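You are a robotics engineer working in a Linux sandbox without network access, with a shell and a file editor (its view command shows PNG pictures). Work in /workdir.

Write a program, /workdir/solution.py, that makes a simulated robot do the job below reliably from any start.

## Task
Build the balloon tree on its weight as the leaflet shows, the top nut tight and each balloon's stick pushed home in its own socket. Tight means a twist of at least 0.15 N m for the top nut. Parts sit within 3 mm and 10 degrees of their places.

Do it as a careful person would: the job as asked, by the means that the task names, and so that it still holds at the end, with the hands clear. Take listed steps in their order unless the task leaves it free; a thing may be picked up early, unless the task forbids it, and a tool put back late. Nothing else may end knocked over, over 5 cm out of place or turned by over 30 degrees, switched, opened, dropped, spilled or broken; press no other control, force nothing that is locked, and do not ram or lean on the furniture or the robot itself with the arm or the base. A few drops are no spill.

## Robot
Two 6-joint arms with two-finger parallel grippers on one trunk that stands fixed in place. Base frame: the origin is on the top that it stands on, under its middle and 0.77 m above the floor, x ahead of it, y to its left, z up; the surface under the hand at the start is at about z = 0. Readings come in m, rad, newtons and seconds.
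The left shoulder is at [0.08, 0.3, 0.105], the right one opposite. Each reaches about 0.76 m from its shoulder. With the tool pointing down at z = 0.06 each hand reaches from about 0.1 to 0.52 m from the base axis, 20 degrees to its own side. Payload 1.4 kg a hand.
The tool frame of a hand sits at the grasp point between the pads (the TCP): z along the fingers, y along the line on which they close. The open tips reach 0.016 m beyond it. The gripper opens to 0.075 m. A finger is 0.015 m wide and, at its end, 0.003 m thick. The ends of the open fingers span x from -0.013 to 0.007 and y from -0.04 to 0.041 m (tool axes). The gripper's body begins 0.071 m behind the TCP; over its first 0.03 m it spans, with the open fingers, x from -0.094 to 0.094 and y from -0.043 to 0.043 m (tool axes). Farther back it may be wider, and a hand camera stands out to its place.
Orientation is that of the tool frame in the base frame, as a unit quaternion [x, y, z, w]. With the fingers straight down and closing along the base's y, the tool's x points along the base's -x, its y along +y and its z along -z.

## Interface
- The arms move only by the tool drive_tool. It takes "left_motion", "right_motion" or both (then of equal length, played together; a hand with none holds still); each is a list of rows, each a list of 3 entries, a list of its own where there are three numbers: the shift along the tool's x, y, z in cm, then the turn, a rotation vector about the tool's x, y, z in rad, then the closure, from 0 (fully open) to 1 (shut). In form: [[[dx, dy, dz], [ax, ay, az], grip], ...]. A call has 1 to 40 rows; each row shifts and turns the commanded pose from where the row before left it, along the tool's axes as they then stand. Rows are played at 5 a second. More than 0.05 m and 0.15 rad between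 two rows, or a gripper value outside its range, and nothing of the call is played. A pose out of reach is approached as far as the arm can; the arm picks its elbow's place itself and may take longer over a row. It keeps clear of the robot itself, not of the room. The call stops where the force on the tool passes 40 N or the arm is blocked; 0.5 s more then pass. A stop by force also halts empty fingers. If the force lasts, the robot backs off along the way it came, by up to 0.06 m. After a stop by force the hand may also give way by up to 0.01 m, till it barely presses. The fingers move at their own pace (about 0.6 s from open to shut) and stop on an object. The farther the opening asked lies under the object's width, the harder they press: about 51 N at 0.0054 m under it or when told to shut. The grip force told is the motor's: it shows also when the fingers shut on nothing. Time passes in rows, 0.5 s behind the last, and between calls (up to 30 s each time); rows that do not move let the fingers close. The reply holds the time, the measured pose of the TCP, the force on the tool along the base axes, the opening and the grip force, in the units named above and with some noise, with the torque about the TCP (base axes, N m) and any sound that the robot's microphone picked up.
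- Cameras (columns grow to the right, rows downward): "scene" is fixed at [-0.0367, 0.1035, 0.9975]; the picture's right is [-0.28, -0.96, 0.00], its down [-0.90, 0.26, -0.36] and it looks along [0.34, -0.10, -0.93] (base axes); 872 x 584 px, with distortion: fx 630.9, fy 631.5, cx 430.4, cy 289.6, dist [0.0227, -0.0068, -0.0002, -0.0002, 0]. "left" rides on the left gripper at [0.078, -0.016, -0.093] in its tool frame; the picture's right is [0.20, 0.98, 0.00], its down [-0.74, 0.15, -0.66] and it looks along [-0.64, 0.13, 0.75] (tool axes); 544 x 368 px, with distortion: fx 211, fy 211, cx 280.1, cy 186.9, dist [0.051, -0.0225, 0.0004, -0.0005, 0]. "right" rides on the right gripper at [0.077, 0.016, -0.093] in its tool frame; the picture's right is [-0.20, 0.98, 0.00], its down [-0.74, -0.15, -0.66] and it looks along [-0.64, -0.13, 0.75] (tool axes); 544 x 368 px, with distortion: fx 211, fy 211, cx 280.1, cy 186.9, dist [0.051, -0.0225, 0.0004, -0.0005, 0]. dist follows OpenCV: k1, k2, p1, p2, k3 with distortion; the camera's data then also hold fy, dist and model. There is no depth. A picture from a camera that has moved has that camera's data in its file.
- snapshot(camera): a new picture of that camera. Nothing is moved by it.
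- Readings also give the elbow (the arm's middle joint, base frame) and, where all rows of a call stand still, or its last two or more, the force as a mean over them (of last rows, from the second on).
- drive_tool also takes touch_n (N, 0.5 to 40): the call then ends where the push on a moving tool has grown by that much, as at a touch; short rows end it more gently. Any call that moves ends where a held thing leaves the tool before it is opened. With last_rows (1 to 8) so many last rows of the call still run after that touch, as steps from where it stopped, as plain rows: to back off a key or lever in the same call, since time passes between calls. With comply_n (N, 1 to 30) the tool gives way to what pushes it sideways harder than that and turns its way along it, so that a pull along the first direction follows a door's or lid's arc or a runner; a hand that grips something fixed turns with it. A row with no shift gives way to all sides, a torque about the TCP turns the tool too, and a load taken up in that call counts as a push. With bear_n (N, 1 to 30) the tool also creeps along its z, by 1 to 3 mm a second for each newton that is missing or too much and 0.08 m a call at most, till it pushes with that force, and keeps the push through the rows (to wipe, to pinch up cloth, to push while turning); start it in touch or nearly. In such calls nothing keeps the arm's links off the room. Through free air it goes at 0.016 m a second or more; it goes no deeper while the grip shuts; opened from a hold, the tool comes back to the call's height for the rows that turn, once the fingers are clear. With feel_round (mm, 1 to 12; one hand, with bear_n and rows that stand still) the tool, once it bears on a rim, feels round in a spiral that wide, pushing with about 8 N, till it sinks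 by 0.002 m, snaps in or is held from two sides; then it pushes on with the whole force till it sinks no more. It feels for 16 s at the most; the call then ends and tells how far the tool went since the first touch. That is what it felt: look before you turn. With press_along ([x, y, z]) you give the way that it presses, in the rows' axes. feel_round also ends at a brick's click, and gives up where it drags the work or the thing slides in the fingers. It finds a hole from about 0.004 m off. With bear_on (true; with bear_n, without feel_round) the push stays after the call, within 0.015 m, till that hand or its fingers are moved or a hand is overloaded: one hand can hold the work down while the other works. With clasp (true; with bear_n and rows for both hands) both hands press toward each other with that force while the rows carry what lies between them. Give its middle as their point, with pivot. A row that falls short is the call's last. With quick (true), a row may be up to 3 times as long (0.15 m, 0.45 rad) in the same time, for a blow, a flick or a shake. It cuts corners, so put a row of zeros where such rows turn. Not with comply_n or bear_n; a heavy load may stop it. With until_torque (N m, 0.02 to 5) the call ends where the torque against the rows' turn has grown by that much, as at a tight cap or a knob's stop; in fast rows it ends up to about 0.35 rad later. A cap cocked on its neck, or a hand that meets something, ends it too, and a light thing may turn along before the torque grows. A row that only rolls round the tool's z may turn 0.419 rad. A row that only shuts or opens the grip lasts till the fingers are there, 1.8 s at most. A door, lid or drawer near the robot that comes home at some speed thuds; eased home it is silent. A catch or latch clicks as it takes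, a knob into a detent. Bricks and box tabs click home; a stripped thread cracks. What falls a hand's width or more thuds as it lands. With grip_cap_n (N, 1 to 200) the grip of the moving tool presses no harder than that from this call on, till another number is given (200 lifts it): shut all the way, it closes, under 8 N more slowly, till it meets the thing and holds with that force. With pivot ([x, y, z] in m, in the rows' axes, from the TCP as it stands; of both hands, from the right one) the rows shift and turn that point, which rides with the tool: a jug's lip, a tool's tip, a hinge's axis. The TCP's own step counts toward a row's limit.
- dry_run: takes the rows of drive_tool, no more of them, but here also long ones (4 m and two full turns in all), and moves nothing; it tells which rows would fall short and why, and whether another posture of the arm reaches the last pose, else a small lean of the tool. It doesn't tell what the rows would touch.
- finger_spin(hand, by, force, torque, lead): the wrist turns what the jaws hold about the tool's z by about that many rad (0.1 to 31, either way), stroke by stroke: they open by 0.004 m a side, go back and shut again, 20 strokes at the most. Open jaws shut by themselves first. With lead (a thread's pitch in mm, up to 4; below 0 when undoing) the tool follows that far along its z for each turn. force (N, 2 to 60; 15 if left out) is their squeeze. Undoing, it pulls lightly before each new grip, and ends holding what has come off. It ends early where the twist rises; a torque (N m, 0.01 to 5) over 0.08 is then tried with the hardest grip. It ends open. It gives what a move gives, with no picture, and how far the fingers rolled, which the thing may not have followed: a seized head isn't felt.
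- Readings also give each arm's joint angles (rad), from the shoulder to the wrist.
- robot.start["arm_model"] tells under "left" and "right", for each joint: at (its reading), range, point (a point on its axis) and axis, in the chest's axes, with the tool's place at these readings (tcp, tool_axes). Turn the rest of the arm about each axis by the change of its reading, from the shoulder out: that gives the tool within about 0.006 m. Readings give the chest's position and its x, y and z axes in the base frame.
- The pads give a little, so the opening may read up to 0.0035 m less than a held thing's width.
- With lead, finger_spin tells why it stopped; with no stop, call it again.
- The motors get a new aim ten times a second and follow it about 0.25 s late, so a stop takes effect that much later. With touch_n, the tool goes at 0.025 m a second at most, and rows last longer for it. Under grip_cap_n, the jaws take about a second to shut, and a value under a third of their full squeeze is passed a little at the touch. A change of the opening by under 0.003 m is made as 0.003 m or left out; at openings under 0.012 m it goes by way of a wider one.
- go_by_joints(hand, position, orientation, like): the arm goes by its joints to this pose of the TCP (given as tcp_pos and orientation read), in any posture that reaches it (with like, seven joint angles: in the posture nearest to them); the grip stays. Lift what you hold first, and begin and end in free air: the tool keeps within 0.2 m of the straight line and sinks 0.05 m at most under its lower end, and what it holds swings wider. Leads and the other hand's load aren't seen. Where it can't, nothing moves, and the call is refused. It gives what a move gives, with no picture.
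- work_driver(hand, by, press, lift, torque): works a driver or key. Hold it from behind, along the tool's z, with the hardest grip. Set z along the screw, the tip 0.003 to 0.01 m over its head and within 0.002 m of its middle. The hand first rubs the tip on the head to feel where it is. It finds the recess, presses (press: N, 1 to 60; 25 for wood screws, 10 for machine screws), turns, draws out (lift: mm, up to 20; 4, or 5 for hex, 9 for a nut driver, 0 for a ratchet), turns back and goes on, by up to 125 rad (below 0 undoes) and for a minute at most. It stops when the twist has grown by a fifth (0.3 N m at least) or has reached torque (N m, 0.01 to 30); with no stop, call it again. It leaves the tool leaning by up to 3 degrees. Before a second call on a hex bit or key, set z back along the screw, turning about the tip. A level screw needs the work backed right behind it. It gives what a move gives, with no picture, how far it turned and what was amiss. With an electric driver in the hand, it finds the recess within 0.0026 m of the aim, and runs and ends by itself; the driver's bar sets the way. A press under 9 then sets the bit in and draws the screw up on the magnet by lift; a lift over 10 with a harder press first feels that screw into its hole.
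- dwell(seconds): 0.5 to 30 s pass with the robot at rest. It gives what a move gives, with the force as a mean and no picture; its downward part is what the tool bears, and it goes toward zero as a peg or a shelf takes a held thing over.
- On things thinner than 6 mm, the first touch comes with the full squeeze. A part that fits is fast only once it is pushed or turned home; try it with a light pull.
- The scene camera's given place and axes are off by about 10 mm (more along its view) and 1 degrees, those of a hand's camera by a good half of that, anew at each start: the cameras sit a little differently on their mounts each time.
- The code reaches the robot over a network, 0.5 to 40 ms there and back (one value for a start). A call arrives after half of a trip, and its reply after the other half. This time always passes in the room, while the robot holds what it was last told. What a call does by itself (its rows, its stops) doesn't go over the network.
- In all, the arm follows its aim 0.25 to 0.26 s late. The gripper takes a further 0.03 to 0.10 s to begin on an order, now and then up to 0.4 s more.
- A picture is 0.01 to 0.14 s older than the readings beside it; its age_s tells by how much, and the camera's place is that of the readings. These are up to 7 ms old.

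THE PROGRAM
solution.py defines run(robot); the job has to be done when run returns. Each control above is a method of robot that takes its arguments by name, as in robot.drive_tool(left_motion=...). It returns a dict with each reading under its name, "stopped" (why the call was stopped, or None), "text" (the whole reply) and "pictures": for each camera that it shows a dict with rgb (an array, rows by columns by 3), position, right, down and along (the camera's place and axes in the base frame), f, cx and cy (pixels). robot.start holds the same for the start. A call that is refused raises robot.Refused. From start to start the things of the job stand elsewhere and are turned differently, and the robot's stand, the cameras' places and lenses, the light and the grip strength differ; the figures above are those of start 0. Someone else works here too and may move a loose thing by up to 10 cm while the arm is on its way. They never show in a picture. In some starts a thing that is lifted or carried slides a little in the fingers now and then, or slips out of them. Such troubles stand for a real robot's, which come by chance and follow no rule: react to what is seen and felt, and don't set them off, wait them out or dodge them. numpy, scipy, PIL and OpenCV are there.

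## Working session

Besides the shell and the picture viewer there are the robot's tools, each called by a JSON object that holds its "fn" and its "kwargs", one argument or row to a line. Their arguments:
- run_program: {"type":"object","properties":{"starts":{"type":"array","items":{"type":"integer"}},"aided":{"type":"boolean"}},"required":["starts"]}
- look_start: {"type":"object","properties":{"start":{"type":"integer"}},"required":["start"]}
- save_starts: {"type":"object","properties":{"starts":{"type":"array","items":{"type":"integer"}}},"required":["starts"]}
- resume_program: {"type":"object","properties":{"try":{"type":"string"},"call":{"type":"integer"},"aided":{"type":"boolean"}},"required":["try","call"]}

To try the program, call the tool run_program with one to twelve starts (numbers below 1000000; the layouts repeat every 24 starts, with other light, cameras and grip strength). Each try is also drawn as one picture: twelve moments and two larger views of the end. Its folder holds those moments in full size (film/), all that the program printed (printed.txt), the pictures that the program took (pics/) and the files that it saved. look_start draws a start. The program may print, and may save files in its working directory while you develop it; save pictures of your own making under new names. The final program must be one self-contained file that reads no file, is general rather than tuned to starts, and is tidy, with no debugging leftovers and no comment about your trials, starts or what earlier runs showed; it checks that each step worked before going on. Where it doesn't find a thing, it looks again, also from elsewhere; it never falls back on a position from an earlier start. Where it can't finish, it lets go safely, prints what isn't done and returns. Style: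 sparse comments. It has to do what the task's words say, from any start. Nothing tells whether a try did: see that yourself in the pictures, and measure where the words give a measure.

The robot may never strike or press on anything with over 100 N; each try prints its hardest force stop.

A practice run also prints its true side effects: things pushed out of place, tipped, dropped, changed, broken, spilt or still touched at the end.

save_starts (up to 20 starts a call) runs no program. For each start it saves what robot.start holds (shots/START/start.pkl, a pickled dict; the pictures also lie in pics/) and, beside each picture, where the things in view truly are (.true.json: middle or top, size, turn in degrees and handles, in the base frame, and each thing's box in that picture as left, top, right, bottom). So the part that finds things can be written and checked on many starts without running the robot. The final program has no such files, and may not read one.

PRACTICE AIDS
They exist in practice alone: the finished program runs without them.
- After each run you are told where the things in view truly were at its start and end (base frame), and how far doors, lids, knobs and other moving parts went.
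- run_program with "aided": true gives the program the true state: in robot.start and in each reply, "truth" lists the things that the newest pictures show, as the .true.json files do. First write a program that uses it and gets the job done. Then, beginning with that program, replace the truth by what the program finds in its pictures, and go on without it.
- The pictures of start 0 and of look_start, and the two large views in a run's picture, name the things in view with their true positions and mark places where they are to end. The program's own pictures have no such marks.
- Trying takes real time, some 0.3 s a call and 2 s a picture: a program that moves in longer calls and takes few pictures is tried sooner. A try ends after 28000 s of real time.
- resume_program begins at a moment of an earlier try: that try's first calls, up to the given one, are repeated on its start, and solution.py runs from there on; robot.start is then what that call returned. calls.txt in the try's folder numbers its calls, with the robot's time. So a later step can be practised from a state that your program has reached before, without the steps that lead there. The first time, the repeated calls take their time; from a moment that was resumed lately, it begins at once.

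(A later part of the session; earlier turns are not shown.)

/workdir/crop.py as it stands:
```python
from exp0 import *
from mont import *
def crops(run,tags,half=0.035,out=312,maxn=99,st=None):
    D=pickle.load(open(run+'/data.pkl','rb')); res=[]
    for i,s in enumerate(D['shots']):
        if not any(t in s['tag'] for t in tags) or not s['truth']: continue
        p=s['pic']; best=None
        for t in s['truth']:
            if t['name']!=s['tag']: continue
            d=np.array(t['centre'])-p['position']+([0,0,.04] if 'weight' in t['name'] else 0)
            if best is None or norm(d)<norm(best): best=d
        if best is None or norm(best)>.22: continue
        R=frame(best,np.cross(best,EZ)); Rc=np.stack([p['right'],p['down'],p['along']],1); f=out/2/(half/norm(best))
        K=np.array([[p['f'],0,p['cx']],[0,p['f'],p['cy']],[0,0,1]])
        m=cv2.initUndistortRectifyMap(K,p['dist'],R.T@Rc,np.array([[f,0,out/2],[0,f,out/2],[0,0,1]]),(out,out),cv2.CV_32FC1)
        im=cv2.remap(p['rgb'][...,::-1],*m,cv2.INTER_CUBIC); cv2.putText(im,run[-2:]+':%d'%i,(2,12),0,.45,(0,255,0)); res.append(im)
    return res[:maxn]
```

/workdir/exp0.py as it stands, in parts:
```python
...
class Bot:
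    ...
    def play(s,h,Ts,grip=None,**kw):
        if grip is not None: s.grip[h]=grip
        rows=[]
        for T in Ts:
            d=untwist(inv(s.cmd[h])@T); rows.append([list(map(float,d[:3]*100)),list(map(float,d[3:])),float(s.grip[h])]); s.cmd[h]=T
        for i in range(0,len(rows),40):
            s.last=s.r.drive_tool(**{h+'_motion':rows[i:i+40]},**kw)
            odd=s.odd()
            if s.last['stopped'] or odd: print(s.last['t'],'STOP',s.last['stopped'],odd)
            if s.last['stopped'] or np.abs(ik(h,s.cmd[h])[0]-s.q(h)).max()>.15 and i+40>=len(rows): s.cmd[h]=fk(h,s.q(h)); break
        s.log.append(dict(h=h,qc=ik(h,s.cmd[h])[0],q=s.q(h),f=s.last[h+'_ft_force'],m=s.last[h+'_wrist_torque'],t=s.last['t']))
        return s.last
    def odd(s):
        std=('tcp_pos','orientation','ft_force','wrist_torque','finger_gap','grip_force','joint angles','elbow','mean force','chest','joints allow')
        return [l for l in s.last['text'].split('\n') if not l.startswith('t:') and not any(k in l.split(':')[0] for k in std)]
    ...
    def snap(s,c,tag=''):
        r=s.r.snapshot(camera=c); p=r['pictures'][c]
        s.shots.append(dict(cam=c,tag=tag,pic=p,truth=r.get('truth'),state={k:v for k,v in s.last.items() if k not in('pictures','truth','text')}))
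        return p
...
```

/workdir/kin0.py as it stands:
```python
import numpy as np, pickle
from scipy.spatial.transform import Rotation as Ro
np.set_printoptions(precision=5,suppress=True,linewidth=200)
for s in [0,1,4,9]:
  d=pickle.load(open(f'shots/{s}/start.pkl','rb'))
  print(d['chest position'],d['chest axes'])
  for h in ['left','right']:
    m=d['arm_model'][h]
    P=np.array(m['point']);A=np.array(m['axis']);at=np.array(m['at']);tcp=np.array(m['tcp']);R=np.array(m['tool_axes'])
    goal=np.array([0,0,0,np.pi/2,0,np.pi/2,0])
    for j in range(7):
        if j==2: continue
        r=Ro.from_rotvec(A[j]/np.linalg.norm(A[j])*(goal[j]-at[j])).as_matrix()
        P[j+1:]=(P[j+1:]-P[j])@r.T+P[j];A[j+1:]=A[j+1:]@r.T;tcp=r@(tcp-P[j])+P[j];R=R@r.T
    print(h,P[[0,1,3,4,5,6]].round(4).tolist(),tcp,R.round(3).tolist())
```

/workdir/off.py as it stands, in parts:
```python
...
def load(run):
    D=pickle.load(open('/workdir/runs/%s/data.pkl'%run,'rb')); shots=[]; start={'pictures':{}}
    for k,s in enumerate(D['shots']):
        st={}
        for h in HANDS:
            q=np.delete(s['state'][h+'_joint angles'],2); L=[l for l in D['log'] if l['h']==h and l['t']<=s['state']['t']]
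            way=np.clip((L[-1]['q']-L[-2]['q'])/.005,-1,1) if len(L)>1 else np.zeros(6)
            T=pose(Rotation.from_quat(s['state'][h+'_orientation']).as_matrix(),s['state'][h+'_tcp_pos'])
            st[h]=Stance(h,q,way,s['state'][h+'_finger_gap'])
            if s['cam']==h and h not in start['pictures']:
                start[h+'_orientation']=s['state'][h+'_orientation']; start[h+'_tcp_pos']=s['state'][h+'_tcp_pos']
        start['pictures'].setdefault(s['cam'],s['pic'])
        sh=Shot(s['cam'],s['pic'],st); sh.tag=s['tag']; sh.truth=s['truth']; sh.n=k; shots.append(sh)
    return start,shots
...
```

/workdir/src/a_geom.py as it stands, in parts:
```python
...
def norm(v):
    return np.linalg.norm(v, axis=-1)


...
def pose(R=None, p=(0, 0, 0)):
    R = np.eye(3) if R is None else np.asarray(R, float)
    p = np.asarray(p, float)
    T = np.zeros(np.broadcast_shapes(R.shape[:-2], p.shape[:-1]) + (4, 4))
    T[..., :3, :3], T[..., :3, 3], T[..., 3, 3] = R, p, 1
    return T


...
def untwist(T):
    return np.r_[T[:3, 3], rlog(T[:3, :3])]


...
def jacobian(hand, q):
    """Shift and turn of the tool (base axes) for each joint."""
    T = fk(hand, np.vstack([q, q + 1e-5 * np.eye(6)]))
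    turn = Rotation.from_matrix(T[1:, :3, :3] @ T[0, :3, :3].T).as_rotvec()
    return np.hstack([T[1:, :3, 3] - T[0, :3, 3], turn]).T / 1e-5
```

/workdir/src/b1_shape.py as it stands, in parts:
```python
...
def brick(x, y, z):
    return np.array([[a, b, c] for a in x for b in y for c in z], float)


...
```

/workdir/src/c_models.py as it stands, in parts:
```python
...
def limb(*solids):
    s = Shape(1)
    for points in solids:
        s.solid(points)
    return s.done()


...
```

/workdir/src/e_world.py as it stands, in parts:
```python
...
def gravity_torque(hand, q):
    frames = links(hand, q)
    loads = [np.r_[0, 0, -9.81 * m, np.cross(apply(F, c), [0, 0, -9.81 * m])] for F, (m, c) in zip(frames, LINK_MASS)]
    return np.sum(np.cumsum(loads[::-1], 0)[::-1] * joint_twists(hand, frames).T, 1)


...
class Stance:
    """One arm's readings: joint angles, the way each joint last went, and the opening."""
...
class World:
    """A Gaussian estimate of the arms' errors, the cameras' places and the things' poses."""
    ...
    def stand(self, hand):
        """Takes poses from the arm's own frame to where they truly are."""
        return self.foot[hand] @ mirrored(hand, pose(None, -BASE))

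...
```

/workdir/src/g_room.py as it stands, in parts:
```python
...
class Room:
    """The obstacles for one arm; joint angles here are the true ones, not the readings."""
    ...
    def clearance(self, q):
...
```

```bash
cd /workdir; mkdir -p old; mv t?.py t1[0-24].py fit1.py sfm.py kin0.py fing.py crop.py old/; cp off.py old/off_old.py; cp dev.py old/
cat > dev.py <<'E'
import glob,sys,pickle,json,os,copyreg,importlib
def source():
    return ''.join(open(f).read() for f in sorted(glob.glob('/workdir/src/*.py')))
def build():
    s=source()
    if not os.path.exists('/workdir/sol.py') or open('/workdir/sol.py').read()!=s:
        tmp='/workdir/sol.%d.tmp'%os.getpid(); open(tmp,'w').write(s); os.replace(tmp,'/workdir/sol.py')
build()
import sol
sol.np.set_printoptions(precision=4,suppress=True,linewidth=200)
NAMED={**sol.SHAPES,'FINGER':sol.FINGER,'PALM':sol.PALM,**{'L%d'%k:s for k,s in enumerate(sol.LINKS)}}
def named(k): return NAMED[k]
def _red(s):
    for k,v in NAMED.items():
        if v is s: return named,(k,)
    return object.__reduce_ex__(s,2)
copyreg.pickle(sol.Shape,_red)
def load(g,upto=None): g.update({k:v for k,v in vars(sol).items() if not k.startswith('__')})
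STD=('tcp_pos','orientation','ft_force','wrist_torque','finger_gap','grip_force','joint angles','elbow','mean force','chest','joints allow')
def odd(text): return [l for l in text.split('\n') if l.strip() and not l.startswith('t:') and not any(k in l.split(':')[0] for k in STD)]
class Rec:
    """Wraps the robot and logs every call."""
    def __init__(s,robot,n=0): s.robot,s.start,s.Refused,s.log,s.n,s.truth=robot,robot.start,robot.Refused,[],n,robot.start.get('truth')
    def __getattr__(s,name):
        if name.startswith('__'): raise AttributeError(name)
        def call(**kw):
            s.n+=1
            r=getattr(s.robot,name)(**kw)
            s.log.append((name,kw,{k:v for k,v in r.items() if k!='pictures'})); s.truth=r.get('truth') or s.truth
            if name not in('snapshot','dry_run') and (odd(r['text']) or r.get('stopped')): print('  #%d %s: %s | %s'%(s.n,name,r.get('stopped'),' / '.join(odd(r['text']))[:400]))
            return r
        return call
E
cat > src/h_arms.py <<'E'


# ---------------------------------------------------------------- moving the arms

HOME = np.array([0, -0.12, 1.42, 1.26, PI / 2, 0])


class Arm:
    """One arm's readings, and what it was last told."""

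    def __init__(self, hand, reading):
        self.hand, self.grip, self.load, self.way = hand, 0.0, None, np.zeros(6)
        self.q = np.delete(reading[hand + '_joint angles'], 2)
        self.note(reading)
        self.aim = self.q

    def note(self, reading):
        q = np.delete(reading[self.hand + '_joint angles'], 2)
        self.way = np.clip(self.way + (q - self.q) / 0.0025, -1, 1)
        self.q, self.gap = q, reading[self.hand + '_finger_gap']
        self.force = np.array(reading.get(self.hand + '_mean force', reading[self.hand + '_ft_force']))

    def stance(self):
        return Stance(self.hand, self.q, self.way, self.gap)


def rows_between(hand, aims, grip):
    T = fk(hand, np.array(aims))
    return [[(100 * d[:3]).tolist(), d[3:].tolist(), float(grip)] for d in map(untwist, inv(T[:-1]) @ T[1:])]


def eased(hand, a, b, pace):
    """Joint aims from a to b, one a row, that start and end slowly."""
    T = fk(hand, np.linspace(a, b, 13))
    D = np.array([untwist(step) for step in inv(T[:-1]) @ T[1:]])
    rows = 12 * max(norm(D[:, :3]).max() / 0.046, norm(D[:, 3:]).max() / 0.14, np.abs(b - a).max() / 12 / 0.16) / pace
    n = int(np.ceil(rows)) + 2
    speed = np.minimum(np.minimum(np.arange(n) + 1, n - np.arange(n)), 2.0)
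    return list(a + np.cumsum(speed)[:, None] / speed.sum() * (b - a))
E
cat > exp1.py <<'E'
import dev,pickle; from sol import *
SURVEY=np.array([[1.29,-0.39,1.76,1.45,1.79,0.88],[0.39,-0.32,1.73,1.45,1.61,0.79],[0.6,-0.02,1.57,1.16,2.18,1.93],[0.32,-0.25,1.96,1.33,0.91,1.94],[-0.84,-0.1,1.82,1.28,0.76,1.89],[-0.74,-0.21,1.62,1.43,1.5,-1.79],[0.04,-0.53,1.87,1.32,1.49,-1.4],[0.65,-0.17,1.85,1.37,2.21,-1.9],[1.26,-0.53,2.15,1.32,2.35,-1.4]])
PARK=HOME+[-.8,-.25,.2,0,0,0]
def run(robot):
    r=dev.Rec(robot); arms={h:Arm(h,r.start) for h in HANDS}; w=World(r.start); log=[]; shots=[]
    print(r.dry_run(left_motion=[[[0,0,0],[0,0,0],0]])['text'][:600])
    def play(h,aims,tag=''):
        a=arms[h]; rows=rows_between(h,[a.aim]+list(aims),0)
        for i in range(0,len(rows),40): rep=r.drive_tool(**{h+'_motion':rows[i:i+40]})
        before=a.aim; a.aim=aims[-1]
        for x in arms.values(): x.note(rep)
        log.append(dict(h=h,tag=tag,qc=a.aim,q=a.q,rep=r.log[-1][2],before=before))
    def snap(c):
        p=r.snapshot(camera=c)['pictures'][c]; shots.append((c,p,{h:arms[h].stance() for h in HANDS}))
    for c in r.start['pictures']: shots.append((c,r.start['pictures'][c],{h:arms[h].stance() for h in HANDS}))
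    def goto(h,*qs):
        aims=[arms[h].aim]
        for q in qs: aims+=eased(h,aims[-1],q,1)
        play(h,aims[1:]+[qs[-1]],'go')
    for h in HANDS: goto(h,HOME,PARK)
    snap('scene')
    for h in HANDS:
        for k,q in enumerate(SURVEY):
            goto(h,*([PARK,q] if k==5 else [q])); snap(h)
        goto(h,PARK)
    n=int(__import__('os').getcwd().split('start')[-1])
    if n%6==0:
        for h,q in (('left',SURVEY[1]),('right',HOME+[.3,.2,.3,-.5,.3,.5])):
            goto(h,q); u=np.array([.5,.5,1.5,1.2,1.2,1])*.003
            for d in [1]*14+[0,0]+[-1]*22+[0]+[4,0,1,1,1,1,1]:
                play(h,[arms[h].aim+d*u],'stair')
            goto(h,PARK)
    pickle.dump(dict(start={k:v for k,v in r.start.items()},shots=shots,log=log),open('data.pkl','wb'))
E
cat > solution.py <<'E'
import sys; sys.path.insert(0,'/workdir')
from exp1 import run
E
python - <<'E'
import dev; from sol import *; from exp1 import *
st=pickle.load(open('shots/0/start.pkl','rb')); w=World(st)
for h in HANDS:
    sg=1 if h=='left' else -1
    keep=[(limb(brick((.15,.53),(-.3*sg,.55*sg),(0,.155))),np.eye(4)),(limb([[x,y,z] for y in(-.5,.3) for x,z in((.47,0),(.62,.27),(.8,0),(.8,.27))]),np.eye(4))]
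    room=Room(h,w.stand(h),keep,.075)
    seq=[HOME,PARK]+list(SURVEY[:5])+[PARK]+list(SURVEY[5:])+[PARK]
    print([round(float(room.clearance(np.linspace(a,b,40)).min()),3) for a,b in zip(seq,seq[1:])],[len(eased(h,a,b,1)) for a,b in zip(seq,seq[1:])])
    print(max(max(norm(np.array(r[0]))/5,norm(np.array(r[1]))/.15) for a,b in zip(seq,seq[1:]) for r in rows_between(h,[a]+eased(h,a,b,1),0)))
E
```

```text
[0.036, 0.035, 0.038, 0.036, 0.01, 0.038, 0.036, 0.035, 0.044, 0.038, 0.038, 0.023] [8, 16, 8, 11, 12, 11, 20, 16, 7, 12, 6, 26]
0.8956074472989904
[0.036, 0.035, 0.038, 0.036, 0.01, 0.038, 0.036, 0.035, 0.044, 0.038, 0.038, 0.023] [8, 16, 8, 11, 12, 11, 20, 16, 7, 12, 6, 26]
0.8956074472989904
```

```bash
cd /workdir; cat > /tmp/c.py <<'E'
import sys; sys.path.insert(0,'/workdir')
import dev,itertools; from sol import *; from exp1 import *
st=pickle.load(open('shots/0/start.pkl','rb')); w=World(st); h='left'
keep=[(limb(brick((.15,.53),(-.3,.55),(0,.155))),np.eye(4)),(limb([[x,y,z] for y in(-.5,.3) for x,z in((.47,0),(.62,.27),(.8,0),(.8,.27))]),np.eye(4))]
room=Room(h,w.stand(h),keep,.075)
V=np.vstack([PARK,HOME,SURVEY]); D=np.array([[len(eased(h,a,b,1))+(100 if room.clearance(np.linspace(a,b,40)).min()<.031 else 0) if i!=j else 0 for j,b in enumerate(V)] for i,a in enumerate(V)])
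print(D)
best=min(itertools.permutations(range(2,11)),key=lambda p:D[0,p[0]]+D[p[-1],0]+sum(min(D[a,b],D[a,1]+D[1,b]) for a,b in zip(p,p[1:])))
print(best,[D[a,b] for a,b in zip((0,)+best,best+(0,))])
E
python /tmp/c.py
```

```text
[[  0   8  16  10  15  16  20  16 118  27 126]
 [  8   0  11   7  15  18  23  14  13  22  22]
 [ 16  11   0   8  15 118 125 119 117 120 120]
 [ 10   7   8   0  11 113  19 119 116 124 124]
 [ 15  15  15  11   0 112 116  26 123 132 131]
 [ 16  18 118 113 112   0  11 126 127 134 134]
 [ 20  23 125  19 116  11   0 131 133 141 142]
 [ 16  14 119 119  26 126 131   0   7  14  15]
 [118  13 117 116 123 127 133   7   0  12 112]
 [ 27  22 120 124 132 134 141  14  12   0   6]
 [126  22 120 124 131 134 142  15 112   6   0]]
(5, 6, 3, 4, 2, 8, 9, 10, 7) [np.int64(16), np.int64(11), np.int64(19), np.int64(11), np.int64(15), np.int64(117), np.int64(12), np.int64(6), np.int64(15), np.int64(16)]
```

```bash
cd /workdir; python - <<'E'
s=open('exp1.py').read()
s=s.replace("PARK=HOME","SURVEY=np.vstack([SURVEY[[3,4,1,2,0]],HOME,SURVEY[[6,7,8,5]]])\nPARK=HOME").replace("goto(h,*([PARK,q] if k==5 else [q]))","goto(h,q)").replace("('left',SURVEY[1])","('left',SURVEY[2])")
s=s.replace("    print(r.dry_run(left_motion=[[[0,0,0],[0,0,0],0]])['text'][:600])\n","    n=int(__import__('os').getcwd().split('start')[-1])\n    if n==0: print(r.dry_run(left_motion=[[[0,0,0],[0,0,0],0]])['text'][:600])\n")
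open('exp1.py','w').write(s)
E
```

```text
(no output)
```

{"fn": "run_program", "kwargs": {
  "starts": [0,1,2,3,6,7]
}}

```text
start 0: the program ran to its end; ended at 164 s after 142 calls; force stops 0; side effects: none; picture: runs/010_start0/film.png
truly, at the start (base frame, m): balloon weight middle [0.358, -0.004, 0.064], turned 22.0 degrees; pegged bow middle [0.281, -0.364, 0.018], turned -58.0 degrees; spacer sleeve middle [0.231, -0.2, 0.03], turned -76.0 degrees; four-socket hub middle [0.381, -0.173, 0.032], turned -88.0 degrees; spacer sleeve middle [0.426, -0.311, 0.011], turned -8.0 degrees; two-socket hub middle [0.233, -0.148, 0.031], turned 161.0 degrees; pink heart balloon middle [0.266, 0.308, 0.073], turned -86.0 degrees; pink heart balloon middle [0.351, 0.169, 0.073], turned -86.0 degrees; teal round balloon middle [0.198, 0.267, 0.076], turned -86.0 degrees; teal round balloon middle [0.445, 0.217, 0.034], turned 135.0 degrees; purple heart balloon middle [0.206, 0.159, 0.073], turned -86.0 degrees; purple heart balloon middle [0.341, 0.278, 0.073], turned -86.0 degrees; gold star balloon middle [0.412, 0.316, 0.07], turned -85.0 degrees; top nut middle [0.32, -0.419, 0.013], turned -88.0 degrees; balloon block middle [0.31, 0.238, 0.011], turned -86.0 degrees; hub board middle [0.307, -0.212, 0.009], turned -88.0 degrees
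truly, at the end (base frame, m): balloon weight middle [0.358, -0.004, 0.064], turned 22.0 degrees; pegged bow middle [0.281, -0.364, 0.018], turned -58.0 degrees; spacer sleeve middle [0.231, -0.2, 0.03], turned -76.0 degrees; four-socket hub middle [0.381, -0.173, 0.032], turned -88.0 degrees; spacer sleeve middle [0.426, -0.311, 0.011], turned -8.0 degrees; two-socket hub middle [0.233, -0.148, 0.031], turned 161.0 degrees; pink heart balloon middle [0.266, 0.308, 0.073], turned -86.0 degrees; pink heart balloon middle [0.351, 0.169, 0.073], turned -86.0 degrees; teal round balloon middle [0.198, 0.267, 0.076], turned -86.0 degrees; teal round balloon middle [0.445, 0.217, 0.034], turned 135.0 degrees; purple heart balloon middle [0.206, 0.159, 0.073], turned -86.0 degrees; purple heart balloon middle [0.341, 0.278, 0.073], turned -86.0 degrees; gold star balloon middle [0.412, 0.316, 0.07], turned -85.0 degrees; top nut middle [0.32, -0.419, 0.013], turned -88.0 degrees; hair roller middle [0.25, -0.754, 0.133], turned -180.0 degrees; hair roller middle [0.3, -0.754, 0.133], turned -180.0 degrees
truly, parts that move: white drawer unit top drawer slides from 0 (shut) to 250 (open) mm: 0 at the start, 0 to 0 on the way, 0 at the end
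every row is in reach

start 1: the program ran to its end; ended at 82 s after 45 calls; force stops 0; side effects: none; picture: runs/010_start1/film.png
truly, at the start (base frame, m): balloon weight middle [0.243, 0.037, 0.064], turned 21.0 degrees; pegged bow middle [0.244, -0.319, 0.02], turned 79.0 degrees; spacer sleeve middle [0.351, -0.222, 0.03], turned 69.0 degrees; four-socket hub middle [0.385, -0.123, 0.032], turned -87.0 degrees; spacer sleeve middle [0.39, 0.013, 0.012], turned 105.0 degrees; two-socket hub middle [0.268, -0.172, 0.031], turned 20.0 degrees; pink heart balloon middle [0.26, 0.365, 0.073], turned -87.0 degrees; pink heart balloon middle [0.339, 0.225, 0.073], turned -32.0 degrees; teal round balloon middle [0.19, 0.325, 0.076], turned -87.0 degrees; teal round balloon middle [0.409, 0.261, 0.076], turned -87.0 degrees; purple heart balloon middle [0.183, 0.144, 0.011], turned 110.0 degrees; purple heart balloon middle [0.334, 0.335, 0.073], turned -77.0 degrees; gold star balloon middle [0.407, 0.371, 0.07], turned -87.0 degrees; top nut middle [0.299, -0.277, 0.013], turned -27.0 degrees; balloon block middle [0.302, 0.294, 0.011], turned -87.0 degrees; hub board middle [0.313, -0.164, 0.009], turned -87.0 degrees
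truly, at the end (base frame, m): balloon weight middle [0.243, 0.037, 0.064], turned 21.0 degrees; pegged bow middle [0.244, -0.319, 0.02], turned 79.0 degrees; spacer sleeve middle [0.351, -0.222, 0.03], turned 69.0 degrees; four-socket hub middle [0.385, -0.123, 0.032], turned -87.0 degrees; spacer sleeve middle [0.39, 0.013, 0.012], turned 105.0 degrees; two-socket hub middle [0.268, -0.172, 0.031], turned 20.0 degrees; pink heart balloon middle [0.26, 0.365, 0.073], turned -87.0 degrees; pink heart balloon middle [0.339, 0.225, 0.073], turned -32.0 degrees; teal round balloon middle [0.19, 0.325, 0.076], turned -87.0 degrees; teal round balloon middle [0.409, 0.261, 0.076], turned -87.0 degrees; purple heart balloon middle [0.183, 0.144, 0.011], turned 110.0 degrees; purple heart balloon middle [0.334, 0.335, 0.073], turned -77.0 degrees; gold star balloon middle [0.407, 0.371, 0.07], turned -87.0 degrees; top nut middle [0.299, -0.277, 0.013], turned -27.0 degrees; hair roller middle [0.25, -0.704, 0.133], turned -180.0 degrees; hair roller middle [0.3, -0.704, 0.133], turned -180.0 degrees
truly, parts that move: white drawer unit top drawer slides from 0 (shut) to 250 (open) mm: 0 at the start, 0 to 0 on the way, 0 at the end

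start 2: the program ran to its end; ended at 82 s after 45 calls; force stops 0; side effects: none; picture: runs/010_start2/film.png
truly, at the start (base frame, m): balloon weight middle [0.252, 0.028, 0.064], turned -9.0 degrees; pegged bow middle [0.229, -0.318, 0.016], turned 63.0 degrees; spacer sleeve middle [0.254, -0.146, 0.03], turned -49.0 degrees; four-socket hub middle [0.38, -0.181, 0.032], turned -90.0 degrees; spacer sleeve middle [0.386, -0.297, 0.03], turned -2.0 degrees; two-socket hub middle [0.31, -0.197, 0.031], turned -67.0 degrees; pink heart balloon middle [0.272, 0.316, 0.073], turned -91.0 degrees; pink heart balloon middle [0.344, 0.175, 0.073], turned -90.0 degrees; teal round balloon middle [0.199, 0.283, 0.076], turned -90.0 degrees; teal round balloon middle [0.416, 0.207, 0.076], turned -88.0 degrees; purple heart balloon middle [0.2, 0.175, 0.073], turned -90.0 degrees; purple heart balloon middle [0.344, 0.283, 0.073], turned -90.0 degrees; gold star balloon middle [0.471, 0.365, 0.012], turned -173.0 degrees; top nut middle [0.339, -0.327, 0.013], turned -107.0 degrees; balloon block middle [0.31, 0.246, 0.011], turned -90.0 degrees; hub board middle [0.305, -0.218, 0.009], turned -90.0 degrees
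truly, at the end (base frame, m): balloon weight middle [0.252, 0.028, 0.064], turned -9.0 degrees; pegged bow middle [0.229, -0.318, 0.016], turned 63.0 degrees; spacer sleeve middle [0.254, -0.146, 0.03], turned -49.0 degrees; four-socket hub middle [0.38, -0.181, 0.032], turned -90.0 degrees; spacer sleeve middle [0.386, -0.297, 0.03], turned -2.0 degrees; two-socket hub middle [0.31, -0.197, 0.031], turned -67.0 degrees; pink heart balloon middle [0.272, 0.316, 0.073], turned -91.0 degrees; pink heart balloon middle [0.344, 0.175, 0.073], turned -90.0 degrees; teal round balloon middle [0.199, 0.283, 0.076], turned -90.0 degrees; teal round balloon middle [0.416, 0.207, 0.076], turned -88.0 degrees; purple heart balloon middle [0.2, 0.175, 0.073], turned -90.0 degrees; purple heart balloon middle [0.344, 0.283, 0.073], turned -90.0 degrees; gold star balloon middle [0.471, 0.365, 0.012], turned -173.0 degrees; top nut middle [0.339, -0.327, 0.013], turned -107.0 degrees; hair roller middle [0.25, -0.754, 0.133], turned -180.0 degrees; hair roller middle [0.3, -0.754, 0.133], turned -180.0 degrees
truly, parts that move: white drawer unit top drawer slides from 0 (shut) to 250 (open) mm: 0 at the start, 0 to 0 on the way, 0 at the end

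start 3: the program ran to its end; ended at 82 s after 45 calls; force stops 0; side effects: none; picture: runs/010_start3/film.png
truly, at the start (base frame, m): balloon weight middle [0.371, 0.0, 0.064], turned -166.0 degrees; pegged bow middle [0.23, -0.263, 0.025], turned -90.0 degrees; spacer sleeve middle [0.235, -0.194, 0.03], turned 77.0 degrees; four-socket hub middle [0.38, -0.181, 0.032], turned -90.0 degrees; spacer sleeve middle [0.443, -0.237, 0.012], turned 152.0 degrees; two-socket hub middle [0.298, -0.149, 0.03], turned 91.0 degrees; pink heart balloon middle [0.274, 0.306, 0.073], turned -88.0 degrees; pink heart balloon middle [0.351, 0.164, 0.073], turned -88.0 degrees; teal round balloon middle [0.204, 0.268, 0.076], turned -88.0 degrees; teal round balloon middle [0.423, 0.201, 0.076], turned -88.0 degrees; purple heart balloon middle [0.207, 0.161, 0.073], turned -88.0 degrees; purple heart balloon middle [0.348, 0.274, 0.073], turned -88.0 degrees; gold star balloon middle [0.449, 0.351, 0.021], turned 145.0 degrees; top nut middle [0.257, -0.148, 0.031], turned -5.0 degrees; balloon block middle [0.315, 0.236, 0.011], turned -88.0 degrees; hub board middle [0.305, -0.218, 0.009], turned -90.0 degrees
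truly, at the end (base frame, m): balloon weight middle [0.371, 0.0, 0.064], turned -166.0 degrees; pegged bow middle [0.23, -0.263, 0.025], turned -90.0 degrees; spacer sleeve middle [0.235, -0.194, 0.03], turned 77.0 degrees; four-socket hub middle [0.38, -0.181, 0.032], turned -90.0 degrees; spacer sleeve middle [0.443, -0.237, 0.012], turned 152.0 degrees; two-socket hub middle [0.298, -0.149, 0.03], turned 91.0 degrees; pink heart balloon middle [0.274, 0.306, 0.073], turned -88.0 degrees; pink heart balloon middle [0.351, 0.164, 0.073], turned -88.0 degrees; teal round balloon middle [0.204, 0.268, 0.076], turned -88.0 degrees; teal round balloon middle [0.423, 0.201, 0.076], turned -88.0 degrees; purple heart balloon middle [0.207, 0.161, 0.073], turned -88.0 degrees; purple heart balloon middle [0.348, 0.274, 0.073], turned -88.0 degrees; gold star balloon middle [0.449, 0.351, 0.021], turned 145.0 degrees; top nut middle [0.257, -0.148, 0.031], turned -5.0 degrees; hair roller middle [0.25, -0.754, 0.133], turned -180.0 degrees; hair roller middle [0.3, -0.754, 0.133], turned -180.0 degrees

start 6: the program ran to its end; ended at 161 s after 141 calls; force stops 0; side effects: none; picture: runs/010_start6/film.png
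truly, at the start (base frame, m): balloon weight middle [0.283, -0.025, 0.064], turned 71.0 degrees; pegged bow middle [0.22, -0.327, 0.02], turned -142.0 degrees; spacer sleeve middle [0.284, -0.241, 0.03], turned 12.0 degrees; four-socket hub middle [0.377, -0.175, 0.032], turned -89.0 degrees; spacer sleeve middle [0.448, -0.032, 0.012], turned 81.0 degrees; two-socket hub middle [0.291, -0.176, 0.031], turned -89.0 degrees; pink heart balloon middle [0.265, 0.301, 0.073], turned -70.0 degrees; pink heart balloon middle [0.345, 0.163, 0.073], turned -85.0 degrees; teal round balloon middle [0.342, 0.368, 0.022], turned 167.0 degrees; teal round balloon middle [0.415, 0.201, 0.076], turned -85.0 degrees; purple heart balloon middle [0.161, 0.118, 0.012], turned 4.0 degrees; purple heart balloon middle [0.337, 0.271, 0.073], turned -85.0 degrees; gold star balloon middle [0.416, 0.307, 0.034], turned -71.0 degrees; top nut middle [0.222, -0.177, 0.035], turned -89.0 degrees; balloon block middle [0.306, 0.23, 0.011], turned -85.0 degrees; hub board middle [0.303, -0.213, 0.009], turned -89.0 degrees
truly, at the end (base frame, m): balloon weight middle [0.283, -0.025, 0.064], turned 71.0 degrees; pegged bow middle [0.22, -0.327, 0.02], turned -142.0 degrees; spacer sleeve middle [0.284, -0.241, 0.03], turned 12.0 degrees; four-socket hub middle [0.377, -0.175, 0.032], turned -89.0 degrees; spacer sleeve middle [0.448, -0.032, 0.012], turned 81.0 degrees; two-socket hub middle [0.291, -0.176, 0.031], turned -89.0 degrees; pink heart balloon middle [0.265, 0.301, 0.073], turned -70.0 degrees; pink heart balloon middle [0.345, 0.163, 0.073], turned -85.0 degrees; teal round balloon middle [0.342, 0.368, 0.022], turned 167.0 degrees; teal round balloon middle [0.415,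 0.201, 0.076], turned -85.0 degrees; purple heart balloon middle [0.161, 0.118, 0.012], turned 4.0 degrees; purple heart balloon middle [0.337, 0.271, 0.073], turned -85.0 degrees; gold star balloon middle [0.416, 0.307, 0.034], turned -71.0 degrees; top nut middle [0.222, -0.177, 0.035], turned -89.0 degrees; hair roller middle [0.25, -0.754, 0.133], turned -180.0 degrees; hair roller middle [0.3, -0.754, 0.133], turned -180.0 degrees
truly, parts that move: white drawer unit top drawer slides from 0 (shut) to 250 (open) mm: 0 at the start, 0 to 0 on the way, 0 at the end

start 7: the program ran to its end; ended at 83 s after 45 calls; force stops 0; side effects: none; picture: runs/010_start7/film.png
truly, at the start (base frame, m): balloon weight middle [0.265, 0.006, 0.064], turned -119.0 degrees; pegged bow middle [0.22, -0.261, 0.025], turned -98.0 degrees; spacer sleeve middle [0.303, -0.353, 0.011], turned -11.0 degrees; four-socket hub middle [0.38, -0.201, 0.032], turned -98.0 degrees; spacer sleeve middle [0.425, -0.028, 0.012], turned 179.0 degrees; two-socket hub middle [0.298, -0.15, 0.03], turned 95.0 degrees; pink heart balloon middle [0.297, 0.315, 0.073], turned -106.0 degrees; pink heart balloon middle [0.357, 0.17, 0.073], turned -97.0 degrees; teal round balloon middle [0.376, 0.373, 0.022], turned -157.0 degrees; teal round balloon middle [0.431, 0.2, 0.076], turned -96.0 degrees; purple heart balloon middle [0.213, 0.178, 0.073], turned -94.0 degrees; purple heart balloon middle [0.364, 0.277, 0.073], turned -94.0 degrees; gold star balloon middle [0.443, 0.308, 0.07], turned -93.0 degrees; top nut middle [0.357, -0.344, 0.013], turned -25.0 degrees; balloon block middle [0.328, 0.243, 0.011], turned -94.0 degrees; hub board middle [0.301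, -0.227, 0.009], turned -98.0 degrees
truly, at the end (base frame, m): balloon weight middle [0.265, 0.006, 0.064], turned -119.0 degrees; pegged bow middle [0.22, -0.261, 0.025], turned -98.0 degrees; spacer sleeve middle [0.303, -0.353, 0.011], turned -11.0 degrees; four-socket hub middle [0.38, -0.201, 0.032], turned -98.0 degrees; spacer sleeve middle [0.425, -0.028, 0.012], turned 179.0 degrees; two-socket hub middle [0.298, -0.15, 0.03], turned 95.0 degrees; pink heart balloon middle [0.297, 0.315, 0.073], turned -106.0 degrees; pink heart balloon middle [0.357, 0.17, 0.073], turned -97.0 degrees; teal round balloon middle [0.376, 0.373, 0.022], turned -157.0 degrees; teal round balloon middle [0.431, 0.2, 0.076], turned -96.0 degrees; purple heart balloon middle [0.213, 0.178, 0.073], turned -94.0 degrees; purple heart balloon middle [0.364, 0.277, 0.073], turned -94.0 degrees; gold star balloon middle [0.443, 0.308, 0.07], turned -93.0 degrees; top nut middle [0.357, -0.344, 0.013], turned -25.0 degrees; hair roller middle [0.25, -0.754, 0.133], turned -180.0 degrees; hair roller middle [0.3, -0.754, 0.133], turned -180.0 degrees
truly, parts that move: white drawer unit top drawer slides from 0 (shut) to 250 (open) mm: 0 at the start, 0 to 0 on the way, 0 at the end
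```

```bash
cd /workdir; cat > t20.py <<'E'
import dev,pickle; from sol import *
for s in (0,6):
    D=pickle.load(open('runs/010_start%d/data.pkl'%s,'rb'))
    for h in HANDS:
        L=[l for l in D['log'] if l['h']==h]; i=[k for k,l in enumerate(L) if l['tag']=='stair']; L=L[i[0]-1:i[-1]+1]
        if s==6 and h=='left': continue
        print(s,h,L[0]['qc'],gravity_torque(h,L[0]['q']))
        for l in L[::1 if (s,h)==(0,'left') else 3]: print(((l['qc']-L[0]['qc'])*1e3).round().astype(int),((l['q']-L[0]['qc'])*1e3).round().astype(int),((l['qc']-l['q'])*1e3).round().astype(int),l['rep'][h+'_ft_force'])
E
python t20.py
```

```text
0 left [ 0.39 -0.32  1.73  1.45  1.61  0.79] [ 0.      2.4152  5.0191  0.644   0.0253 -0.0117]
[0 0 0 0 0 0] [ -1  -6 -18 -12 -15 -10] [ 1  6 18 12 15 10] [1.5, 1.8, 1.3]
[2 2 4 4 4 3] [ -1  -5 -14  -7 -10  -5] [ 3  7 18 11 14  8] [-0.1, 1.4, 3.1]
[3 3 9 7 7 6] [ 4 -5 -9 -3 -6  1] [-1  8 18 10 13  5] [0.5, 0.9, 2.9]
[ 5  5 13 11 11  9] [ 4 -5 -4  0 -3  1] [ 1 10 17 11 14  8] [0.4, 1.5, 2.4]
[ 6  6 18 14 14 12] [10 -3  0  4  3  8] [-4  9 18 10 11  4] [0.6, 1.3, 2.1]
[ 8  8 22 18 18 15] [10 -1  8  6  6  9] [-3  9 14 12 12  6] [0.0, 2.2, 2.7]
[ 9  9 27 22 22 18] [10 -1 12  7 10 13] [-1 10 15 15 12  5] [0.6, 2.1, 3.3]
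[11 11 31 25 25 21] [10  2 14 13 13 16] [ 1  9 17 12 12  5] [0.1, 1.7, 2.5]
[12 12 36 29 29 24] [11  2 19 14 15 18] [ 1 10 17 15 14  6] [0.4, 2.1, 2.0]
[14 14 40 32 32 27] [11  6 21 20 17 20] [ 3  8 19 12 15  7] [0.7, 1.4, 2.8]
[15 15 45 36 36 30] [11  8 28 25 20 22] [ 4  7 17 11 16  8] [0.3, 1.6, 1.5]
[17 17 49 40 40 33] [11  9 35 27 22 25] [ 6  8 14 13 18  8] [2.3, 1.2, 2.8]
[18 18 54 43 43 36] [11  9 38 30 25 29] [ 7  9 16 13 18  7] [2.3, 1.9, 2.8]
[20 20 58 47 47 39] [24 13 40 37 34 36] [-4  7 18 10 13  3] [1.7, 1.8, 2.2]
[21 21 63 50 50 42] [24 13 48 39 38 39] [-3  8 15 11 12  3] [1.7, 1.7, 2.7]
[21 21 63 50 50 42] [24 13 48 39 39 41] [-3  8 15 11 11  1] [1.9, 0.6, 2.2]
[21 21 63 50 50 42] [24 13 48 39 39 41] [-3  8 15 11 11  1] [1.4, 0.9, 2.7]
[20 20 58 47 47 39] [24 15 48 41 39 41] [-4  5 10  6  8 -2] [-0.4, 1.8, 0.2]
[18 18 54 43 43 36] [24 15 48 39 39 41] [-6  3  6  4  4 -5] [0.5, 0.3, 0.3]
[17 17 49 40 40 33] [22 15 48 39 38 41] [-5  2  1  1  2 -8] [0.3, 0.8, 0.1]
[15 15 45 36 36 30] [22 15 48 39 38 41] [ -7   0  -3  -3  -2 -11] [0.6, 0.7, 0.3]
[14 14 40 32 32 27] [18 15 48 39 36 36] [-4 -2 -8 -7 -4 -9] [-0.9, -0.3, -2.1]
[12 12 36 29 29 24] [18 15 47 39 36 34] [ -6  -3 -11 -10  -7 -10] [-1.3, -0.9, -3.1]
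[11 11 31 25 25 21] [20 15 47 39 36 32] [ -9  -5 -16 -14 -11 -11] [-1.8, 0.3, -5.2]
[ 9  9 27 22 22 18] [18 13 45 35 34 30] [ -9  -4 -18 -13 -12 -12] [-1.2, -0.9, -4.2]
[ 8  8 22 18 18 15] [17 15 36 34 31 25] [ -9  -8 -14 -16 -13 -10] [-2.3, -1.0, -4.5]
[ 6  6 18 14 14 12] [17 13 33 32 29 22] [-11  -7 -15 -18 -15 -10] [-1.8, -1.0, -4.1]
[ 5  5 13 11 11  9] [17 15 22 32 27 22] [-12 -11  -9 -21 -16 -13] [-2.2, -1.2, -3.6]
[3 3 9 7 7 6] [17 13 22 23 25 18] [-14 -10 -13 -16 -18 -12] [-0.8, -1.8, -2.9]
[2 2 4 4 4 3] [17 13 17 23 22 16] [-15 -12 -13 -19 -18 -13] [-1.5, -0.9, -5.2]
[0 0 0 0 0 0] [ 8 11 17 16 11  9] [ -8 -11 -17 -16 -11  -9] [-0.7, -0.8, -4.3]
[-2 -2 -4 -4 -4 -3] [ 3 11 12 11  6  2] [ -5 -13 -16 -15 -10  -5] [-1.1, -1.4, -4.3]
[-3 -3 -9 -7 -7 -6] [ 3  8 10  7  3  1] [ -6 -11 -19 -14 -10  -7] [-0.7, -1.5, -4.5]
[ -5  -5 -13 -11 -11  -9] [ 3  8  5  4  1 -1] [ -8 -13 -18 -15 -12  -8] [-0.4, -1.1, -4.8]
[ -6  -6 -18 -14 -14 -12] [ 3  8 -2  4 -1 -3] [ -9 -14 -16 -18 -13  -9] [-0.6, -1.9, -4.4]
[ -8  -8 -22 -18 -18 -15] [ 3  6 -9  2 -4 -3] [-11 -14 -13 -20 -14 -12] [-2.2, -1.5, -4.1]
[ -9  -9 -27 -22 -22 -18] [  3   6 -14  -1  -6  -5] [-12 -15 -13 -21 -16 -13] [-0.4, -1.9, -4.6]
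[-11 -11 -31 -25 -25 -21] [ -1   4 -20  -5 -11 -10] [-10 -15 -11 -20 -14 -11] [-0.4, -0.7, -4.0]
[-12 -12 -36 -29 -29 -24] [ -3   1 -20 -10 -17 -12] [ -9 -13 -16 -19 -12 -12] [-1.0, -1.2, -4.2]
[-12 -12 -36 -29 -29 -24] [ -3   1 -20 -12 -17 -12] [ -9 -13 -16 -17 -12 -12] [-0.1, -1.9, -4.0]
[ -6  -6 -18 -14 -14 -12] [ -1   2 -20 -10 -15 -12] [-5 -8  2 -4  1  0] [0.1, 0.0, -1.1]
[ -6  -6 -18 -14 -14 -12] [ -1   2 -20 -10 -15 -12] [-5 -8  2 -4  1  0] [0.7, 0.1, 0.8]
[ -5  -5 -13 -11 -11  -9] [  1   2 -20 -10 -13 -12] [-6 -7  7 -1  2  3] [2.3, 0.3, 0.4]
[-3 -3 -9 -7 -7 -6] [  3   2 -20 -10 -11 -10] [-6 -5 11  3  4  4] [2.4, 1.4, 0.2]
[-2 -2 -4 -4 -4 -3] [  4   2 -20 -10 -11  -8] [-6 -4 16  6  7  5] [1.6, 0.8, 2.0]
[0 0 0 0 0 0] [  3   2 -18 -10 -11  -8] [-3 -2 18 10 11  8] [1.6, -0.1, 3.1]
[2 2 5 4 4 3] [  4   2 -13  -7  -6   1] [-3 -1 18 11 10  2] [1.1, 2.3, 2.3]
0 right [0.3    0.08   1.72   0.76   1.8708 0.5   ] [ 0.      6.4276  5.8589  0.9643 -0.113  -0.003 ]
[0 0 0 0 0 0] [  0 -10 -18  29 -12  -4] [  0  10  18 -29  12   4] [0.2, -0.4, 2.1]
[ 5  5 13 11 11  9] [  0 -10  -3  18  -3  -3] [ 5 15 16 -7 14 12] [-0.2, -2.3, 3.6]
[ 9  9 27 22 22 18] [ 7 -7 10 20 16 15] [ 2 16 17  2  5  3] [0.6, -2.2, 2.9]
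[14 14 40 32 32 27] [11 -1 31 20 21 22] [ 3 15  9 12 11  5] [-0.1, -2.2, 2.7]
[18 18 54 43 43 36] [14  6 43 31 30 29] [ 4 12 11 12 13  7] [0.3, -0.6, 2.3]
[21 21 63 50 50 42] [19  6 48 38 40 36] [ 2 15 15 12 10  6] [0.5, 0.1, 3.0]
[18 18 54 43 43 36] [19  9 48 43 40 36] [-1  9  6  0  3  0] [1.3, 0.2, 2.0]
[14 14 40 32 32 27] [16  9 48 43 40 34] [ -3   5  -8 -11  -8  -7] [-1.4, -0.6, -0.8]
[ 9  9 27 22 22 18] [16  9 39 43 35 34] [ -7   0 -12 -21 -14 -16] [-4.9, -1.6, -4.1]
[ 5  5 13 11 11  9] [12  9 27 29 19 17] [ -8  -4 -14 -18  -8  -8] [-1.5, 0.9, -2.3]
[0 0 0 0 0 0] [ 5  9 17 22  7  6] [ -5  -9 -17 -22  -7  -6] [-3.7, 0.4, -3.8]
[ -5  -5 -13 -11 -11  -9] [ 5  9  1  8  2 -1] [-10 -13 -14 -19 -13  -8] [-1.6, 0.4, -3.1]
[ -9  -9 -27 -22 -22 -18] [ -2   9 -17  -1 -12 -10] [ -7 -18 -10 -21 -10  -8] [-2.6, 0.5, -3.4]
[-12 -12 -36 -29 -29 -24] [ -5   7 -25 -11 -21 -17] [ -7 -19 -11 -18  -8  -7] [0.0, 1.1, -2.0]
[ -5  -5 -13 -11 -11  -9] [ -3   7 -25 -11 -19 -15] [ -2 -11  12   0   8   6] [3.2, 1.1, 1.0]
[0 0 0 0 0 0] [ -2   7  -8 -10 -14 -10] [ 2 -7  8 10 14 10] [3.9, 1.7, 3.3]
6 right [0.3    0.08   1.72   0.76   1.8708 0.5   ] [ 0.      6.3436  5.8642  0.9692 -0.1109 -0.0032]
[0 0 0 0 0 0] [ -2 -21  -6  24 -16  -6] [  2  21   6 -24  16   6] [-1.6, -1.2, 2.1]
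[ 5  5 13 11 11  9] [  0 -15   1  17  -7  -3] [ 5 20 12 -6 18 12] [0.1, -0.4, 2.1]
[ 9  9 27 22 22 18] [  4 -10  15  18   3   4] [ 5 19 12  4 18 14] [0.4, -0.9, 3.0]
[14 14 40 32 32 27] [ 9 -5 31 18 16 17] [ 5 19  9 14 16 10] [1.3, -1.1, 3.4]
[18 18 54 43 43 36] [14  2 39 27 26 25] [ 4 16 15 16 17 11] [-0.8, -1.5, 1.8]
[21 21 63 50 50 42] [18  4 52 38 35 29] [ 3 17 11 12 15 13] [0.0, -1.3, 2.1]
[18 18 54 43 43 36] [18  6 52 39 35 31] [ 0 12  2  4  8  5] [-1.0, -0.9, 0.1]
[14 14 40 32 32 27] [16  6 50 39 33 31] [ -3   8 -10  -7  -1  -4] [-3.4, -1.8, -2.3]
[ 9  9 27 22 22 18] [12  6 39 39 31 29] [ -3   3 -12 -17 -10 -11] [-4.8, -1.9, -3.5]
[ 5  5 13 11 11  9] [12  6 36 29 23 22] [ -8  -1 -23 -18 -12 -13] [-3.7, -0.8, -3.4]
[0 0 0 0 0 0] [ 7  4 20 18  7  8] [ -7  -4 -20 -18  -7  -8] [-3.1, -0.4, -3.3]
[ -5  -5 -13 -11 -11  -9] [ 4  4  3 10 -3  1] [ -9  -8 -16 -21  -8 -10] [-1.5, 1.3, -3.2]
[ -9  -9 -27 -22 -22 -18] [  0   4  -8  -6 -10  -6] [ -9 -13 -19 -16 -12 -12] [-1.5, 1.5, -3.9]
[-12 -12 -36 -29 -29 -24] [ -2   4 -15 -15 -14 -13] [-10 -16 -21 -14 -15 -11] [-0.5, 1.2, -2.4]
[ -5  -5 -13 -11 -11  -9] [  0   4 -15 -15 -14 -11] [-5 -8  2  4  3  2] [4.1, 1.4, 1.3]
[0 0 0 0 0 0] [  2   4 -11 -15 -12  -6] [-2 -4 11 15 12  6] [3.8, 1.0, 1.9]
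```

```bash
cd /workdir; cat > t20.py <<'E'
import dev,pickle; from sol import *
X=[];Y=[];G=[];W=[];E=[]
for s in (0,6):
    D=pickle.load(open('runs/010_start%d/data.pkl'%s,'rb'))
    for h in HANDS:
        L=[l for l in D['log'] if l['h']==h and l['tag']=='stair']
        x=np.array([l['qc']-l['q'] for l in L]); y=np.array([-jacobian(h,l['q']).T@np.r_[l['rep'][h+'_ft_force'],l['rep'][h+'_wrist_torque']] for l in L])
        print(s,h,'kp',np.array([np.polyfit(x[:,j],y[:,j],1) for j in range(6)]).T.round(2).tolist(),'res',np.array([np.std(y[:,j]-np.polyval(np.polyfit(x[:,j],y[:,j],1),x[:,j])) for j in range(6)]).round(3))
        e=np.array([untwist(inv(fk(h,l['q']))@pose(Rotation.from_quat(l['rep'][h+'_orientation']).as_matrix(),l['rep'][h+'_tcp_pos'])) for l in L]); print('  fk res',(e.mean(0)*1e3).round(2),(e.std(0)*1e3).round(2))
        qs=np.array([ik(h,pose(Rotation.from_quat(l['rep'][h+'_orientation']).as_matrix(),l['rep'][h+'_tcp_pos']))[0] for l in L])
        if s==0 and h=='left': print((1e3*(qs-L[0]['qc'])).round(1).T)
for s in (0,1,2,3,6,7):
    D=pickle.load(open('runs/010_start%d/data.pkl'%s,'rb'))
    for h in HANDS:
        L=[l for l in D['log'] if l['h']==h and l['tag']=='go'][:12]
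        d=np.array([l['qc']-l['before'] for l in L]); lag=np.array([l['qc']-l['q'] for l in L]); out=[]
        for j in range(6):
            ok=np.abs(d[:,j])>.1; ok[0]=False; A=np.c_[np.sign(d[ok,j]),np.ones(ok.sum())]; c=np.linalg.lstsq(A,lag[ok,j],rcond=None)[0]; out.append('%3.0f%+3.0f±%.0f'%(*(c*1e3),1e3*np.std(lag[ok,j]-A@c)))
        print(s,h[0],' | '.join(out))
E
python t20.py
```

```text
0 left kp [[41.08, 63.62, 64.66, 20.36, -8.99, 7.31], [0.25, 0.0, -0.28, 0.02, -0.05, 0.04]] res [0.172 0.247 0.251 0.202 0.09  0.041]
  fk res [-0.04 -0.   -0.05  0.31 -0.18 -0.35] [0.25 0.15 0.18 1.07 1.02 1.15]
[[ -1.2   4.2   1.9   9.    7.4   8.8   8.8   9.8   8.7   9.2  10.    9.5  19.1  19.6  19.9  20.1  20.1  20.6  20.6  19.   17.1  18.   20.1  16.7  14.   16.5  15.9  15.   13.7   6.8   2.4   2.
   -1.1   1.2   1.7  -0.3  -3.1  -2.9  -2.8  -1.1  -1.1   0.1   0.8   1.4   0.9   2.7]
 [ -6.5  -6.5  -5.6  -3.1  -3.2  -2.    1.6   2.2   4.1   6.9   7.1   5.9  11.5  12.3  12.8  12.3  12.2  12.4  12.4  11.6  11.7  10.6  11.1  12.6  13.3  12.7  12.5  13.2  11.7   9.2   9.3   5.5
    7.5   6.1   4.9   4.9   2.6  -1.8  -0.9  -0.2  -0.2  -0.2  -0.4  -0.9   0.7  -0.1]
 [-19.7 -13.2  -8.9  -5.4   3.8   5.9   7.6  14.   16.4  22.2  30.2  34.7  35.1  42.6  42.5  43.2  43.7  43.6  43.6  44.3  43.8  44.1  42.9  41.1  31.   29.4  17.5  16.7  13.5  13.1   8.1   5.7
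   -0.4  -8.3 -14.2 -18.1 -23.9 -22.9 -23.9 -24.4 -24.4 -24.4 -23.8 -23.1 -23.3 -18.2]
 [-10.5  -7.2  -4.2   1.    1.8   4.8   9.4  12.4  16.5  22.1  23.4  25.9  33.5  34.9  35.8  35.5  35.1  35.1  35.1  33.9  35.8  34.8  35.6  31.7  31.2  27.9  27.1  20.4  18.   12.2   7.4   3.9
    1.1   0.5  -0.9  -4.8  -8.2 -15.1 -15.  -14.3 -14.3 -14.2 -14.6 -14.8 -13.3  -9.7]
 [-13.1  -8.3  -7.1   0.3   0.6   6.7  10.2  10.9  12.6  15.4  18.9  20.2  29.8  33.1  35.   35.   35.   35.1  35.1  33.2  31.7  32.7  33.1  30.2  26.2  25.3  24.3  21.3  18.2   7.9   3.4  -0.1
   -3.9  -4.1  -5.8 -10.8 -14.3 -19.3 -19.2 -17.4 -17.4 -17.  -17.1 -16.6 -15.9 -10.1]
 [ -7.8  -3.3  -3.7   6.1   6.7   9.4  12.8  13.9  16.8  19.   21.6  25.1  31.8  34.3  36.5  36.7  36.7  37.2  37.2  35.7  34.   30.8  32.9  27.6  21.   19.5  18.6  15.7  13.1   7.1   1.   -0.7
   -5.5  -5.2  -6.3  -7.7 -13.7 -12.9 -12.9 -13.4 -13.4 -12.3 -13.5 -11.   -9.6  -2.6]]
0 right kp [[48.97, 61.68, 97.17, 47.92, -10.7, 0.45], [0.14, -0.11, -0.37, 0.08, 0.01, 0.03]] res [0.323 0.672 0.67  0.537 0.152 0.069]
  fk res [ 0.03  0.04  0.    0.03  0.22 -0.03] [0.31 0.17 0.24 1.07 1.24 1.23]
6 left kp [[34.8, 70.92, 63.89, 20.94, -6.81, 4.28], [0.19, 0.08, -0.19, -0.02, -0.07, 0.03]] res [0.191 0.217 0.311 0.22  0.186 0.046]
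  fk res [-0.04  0.04  0.02 -0.27  0.05  0.36] [0.23 0.17 0.21 1.1  1.06 1.16]
6 right kp [[48.25, 59.98, 92.72, 46.95, -10.48, 3.0], [0.11, -0.37, -0.02, -0.05, 0.03, 0.02]] res [0.244 0.672 0.691 0.549 0.108 0.075]
  fk res [-0.05  0.04 -0.17 -0.36 -0.19  0.09] [0.33 0.31 0.3  1.23 1.3  1.05]
0 l   5 -0±2 |  10 +1±3 |  18 -1±2 |  14 -4±3 |  19 +2±4 |  14 +1±5
0 r   7 -2±3 |  12 -2±3 |  17 +2±2 |  16 -5±3 |  15 -0±5 |  15 -1±3
1 l   8 +1±5 |  10 +2±3 |  17 -2±6 |  16 -3±3 |  17 +1±4 |  18 +4±5
1 r   6 -0±6 |   9 +1±5 |  17 +0±5 |  11 -3±3 |  19 +2±4 |  14 +1±7
2 l  10 -0±3 |  13 -1±4 |  21 -0±3 |  11 -5±4 |  17 +0±5 |  16 +2±3
2 r   6 -2±2 |  10 +1±3 |  17 -0±6 |  16 -4±4 |  16 -0±5 |  14 -1±4
3 l   9 -1±3 |  11 -0±2 |  16 +0±2 |  16 -4±2 |  16 +1±4 |  17 -1±4
3 r   4 -0±2 |  11 +1±3 |  17 -2±3 |  13 -4±1 |  15 +1±5 |  17 -0±3
6 l   6 -0±3 |  10 +0±3 |  18 -2±2 |  15 -4±2 |  16 +1±6 |  10 -0±4
6 r   5 -1±2 |  11 +2±2 |  18 -1±3 |  13 -4±3 |  18 +2±4 |  14 -1±3
7 l   9 -3±3 |  11 -1±3 |  16 -0±5 |  18 -6±2 |  18 -1±4 |  18 -1±3
7 r   9 -1±5 |  10 +0±3 |  18 -1±2 |  15 -1±1 |  18 +2±5 |  17 -0±5
```

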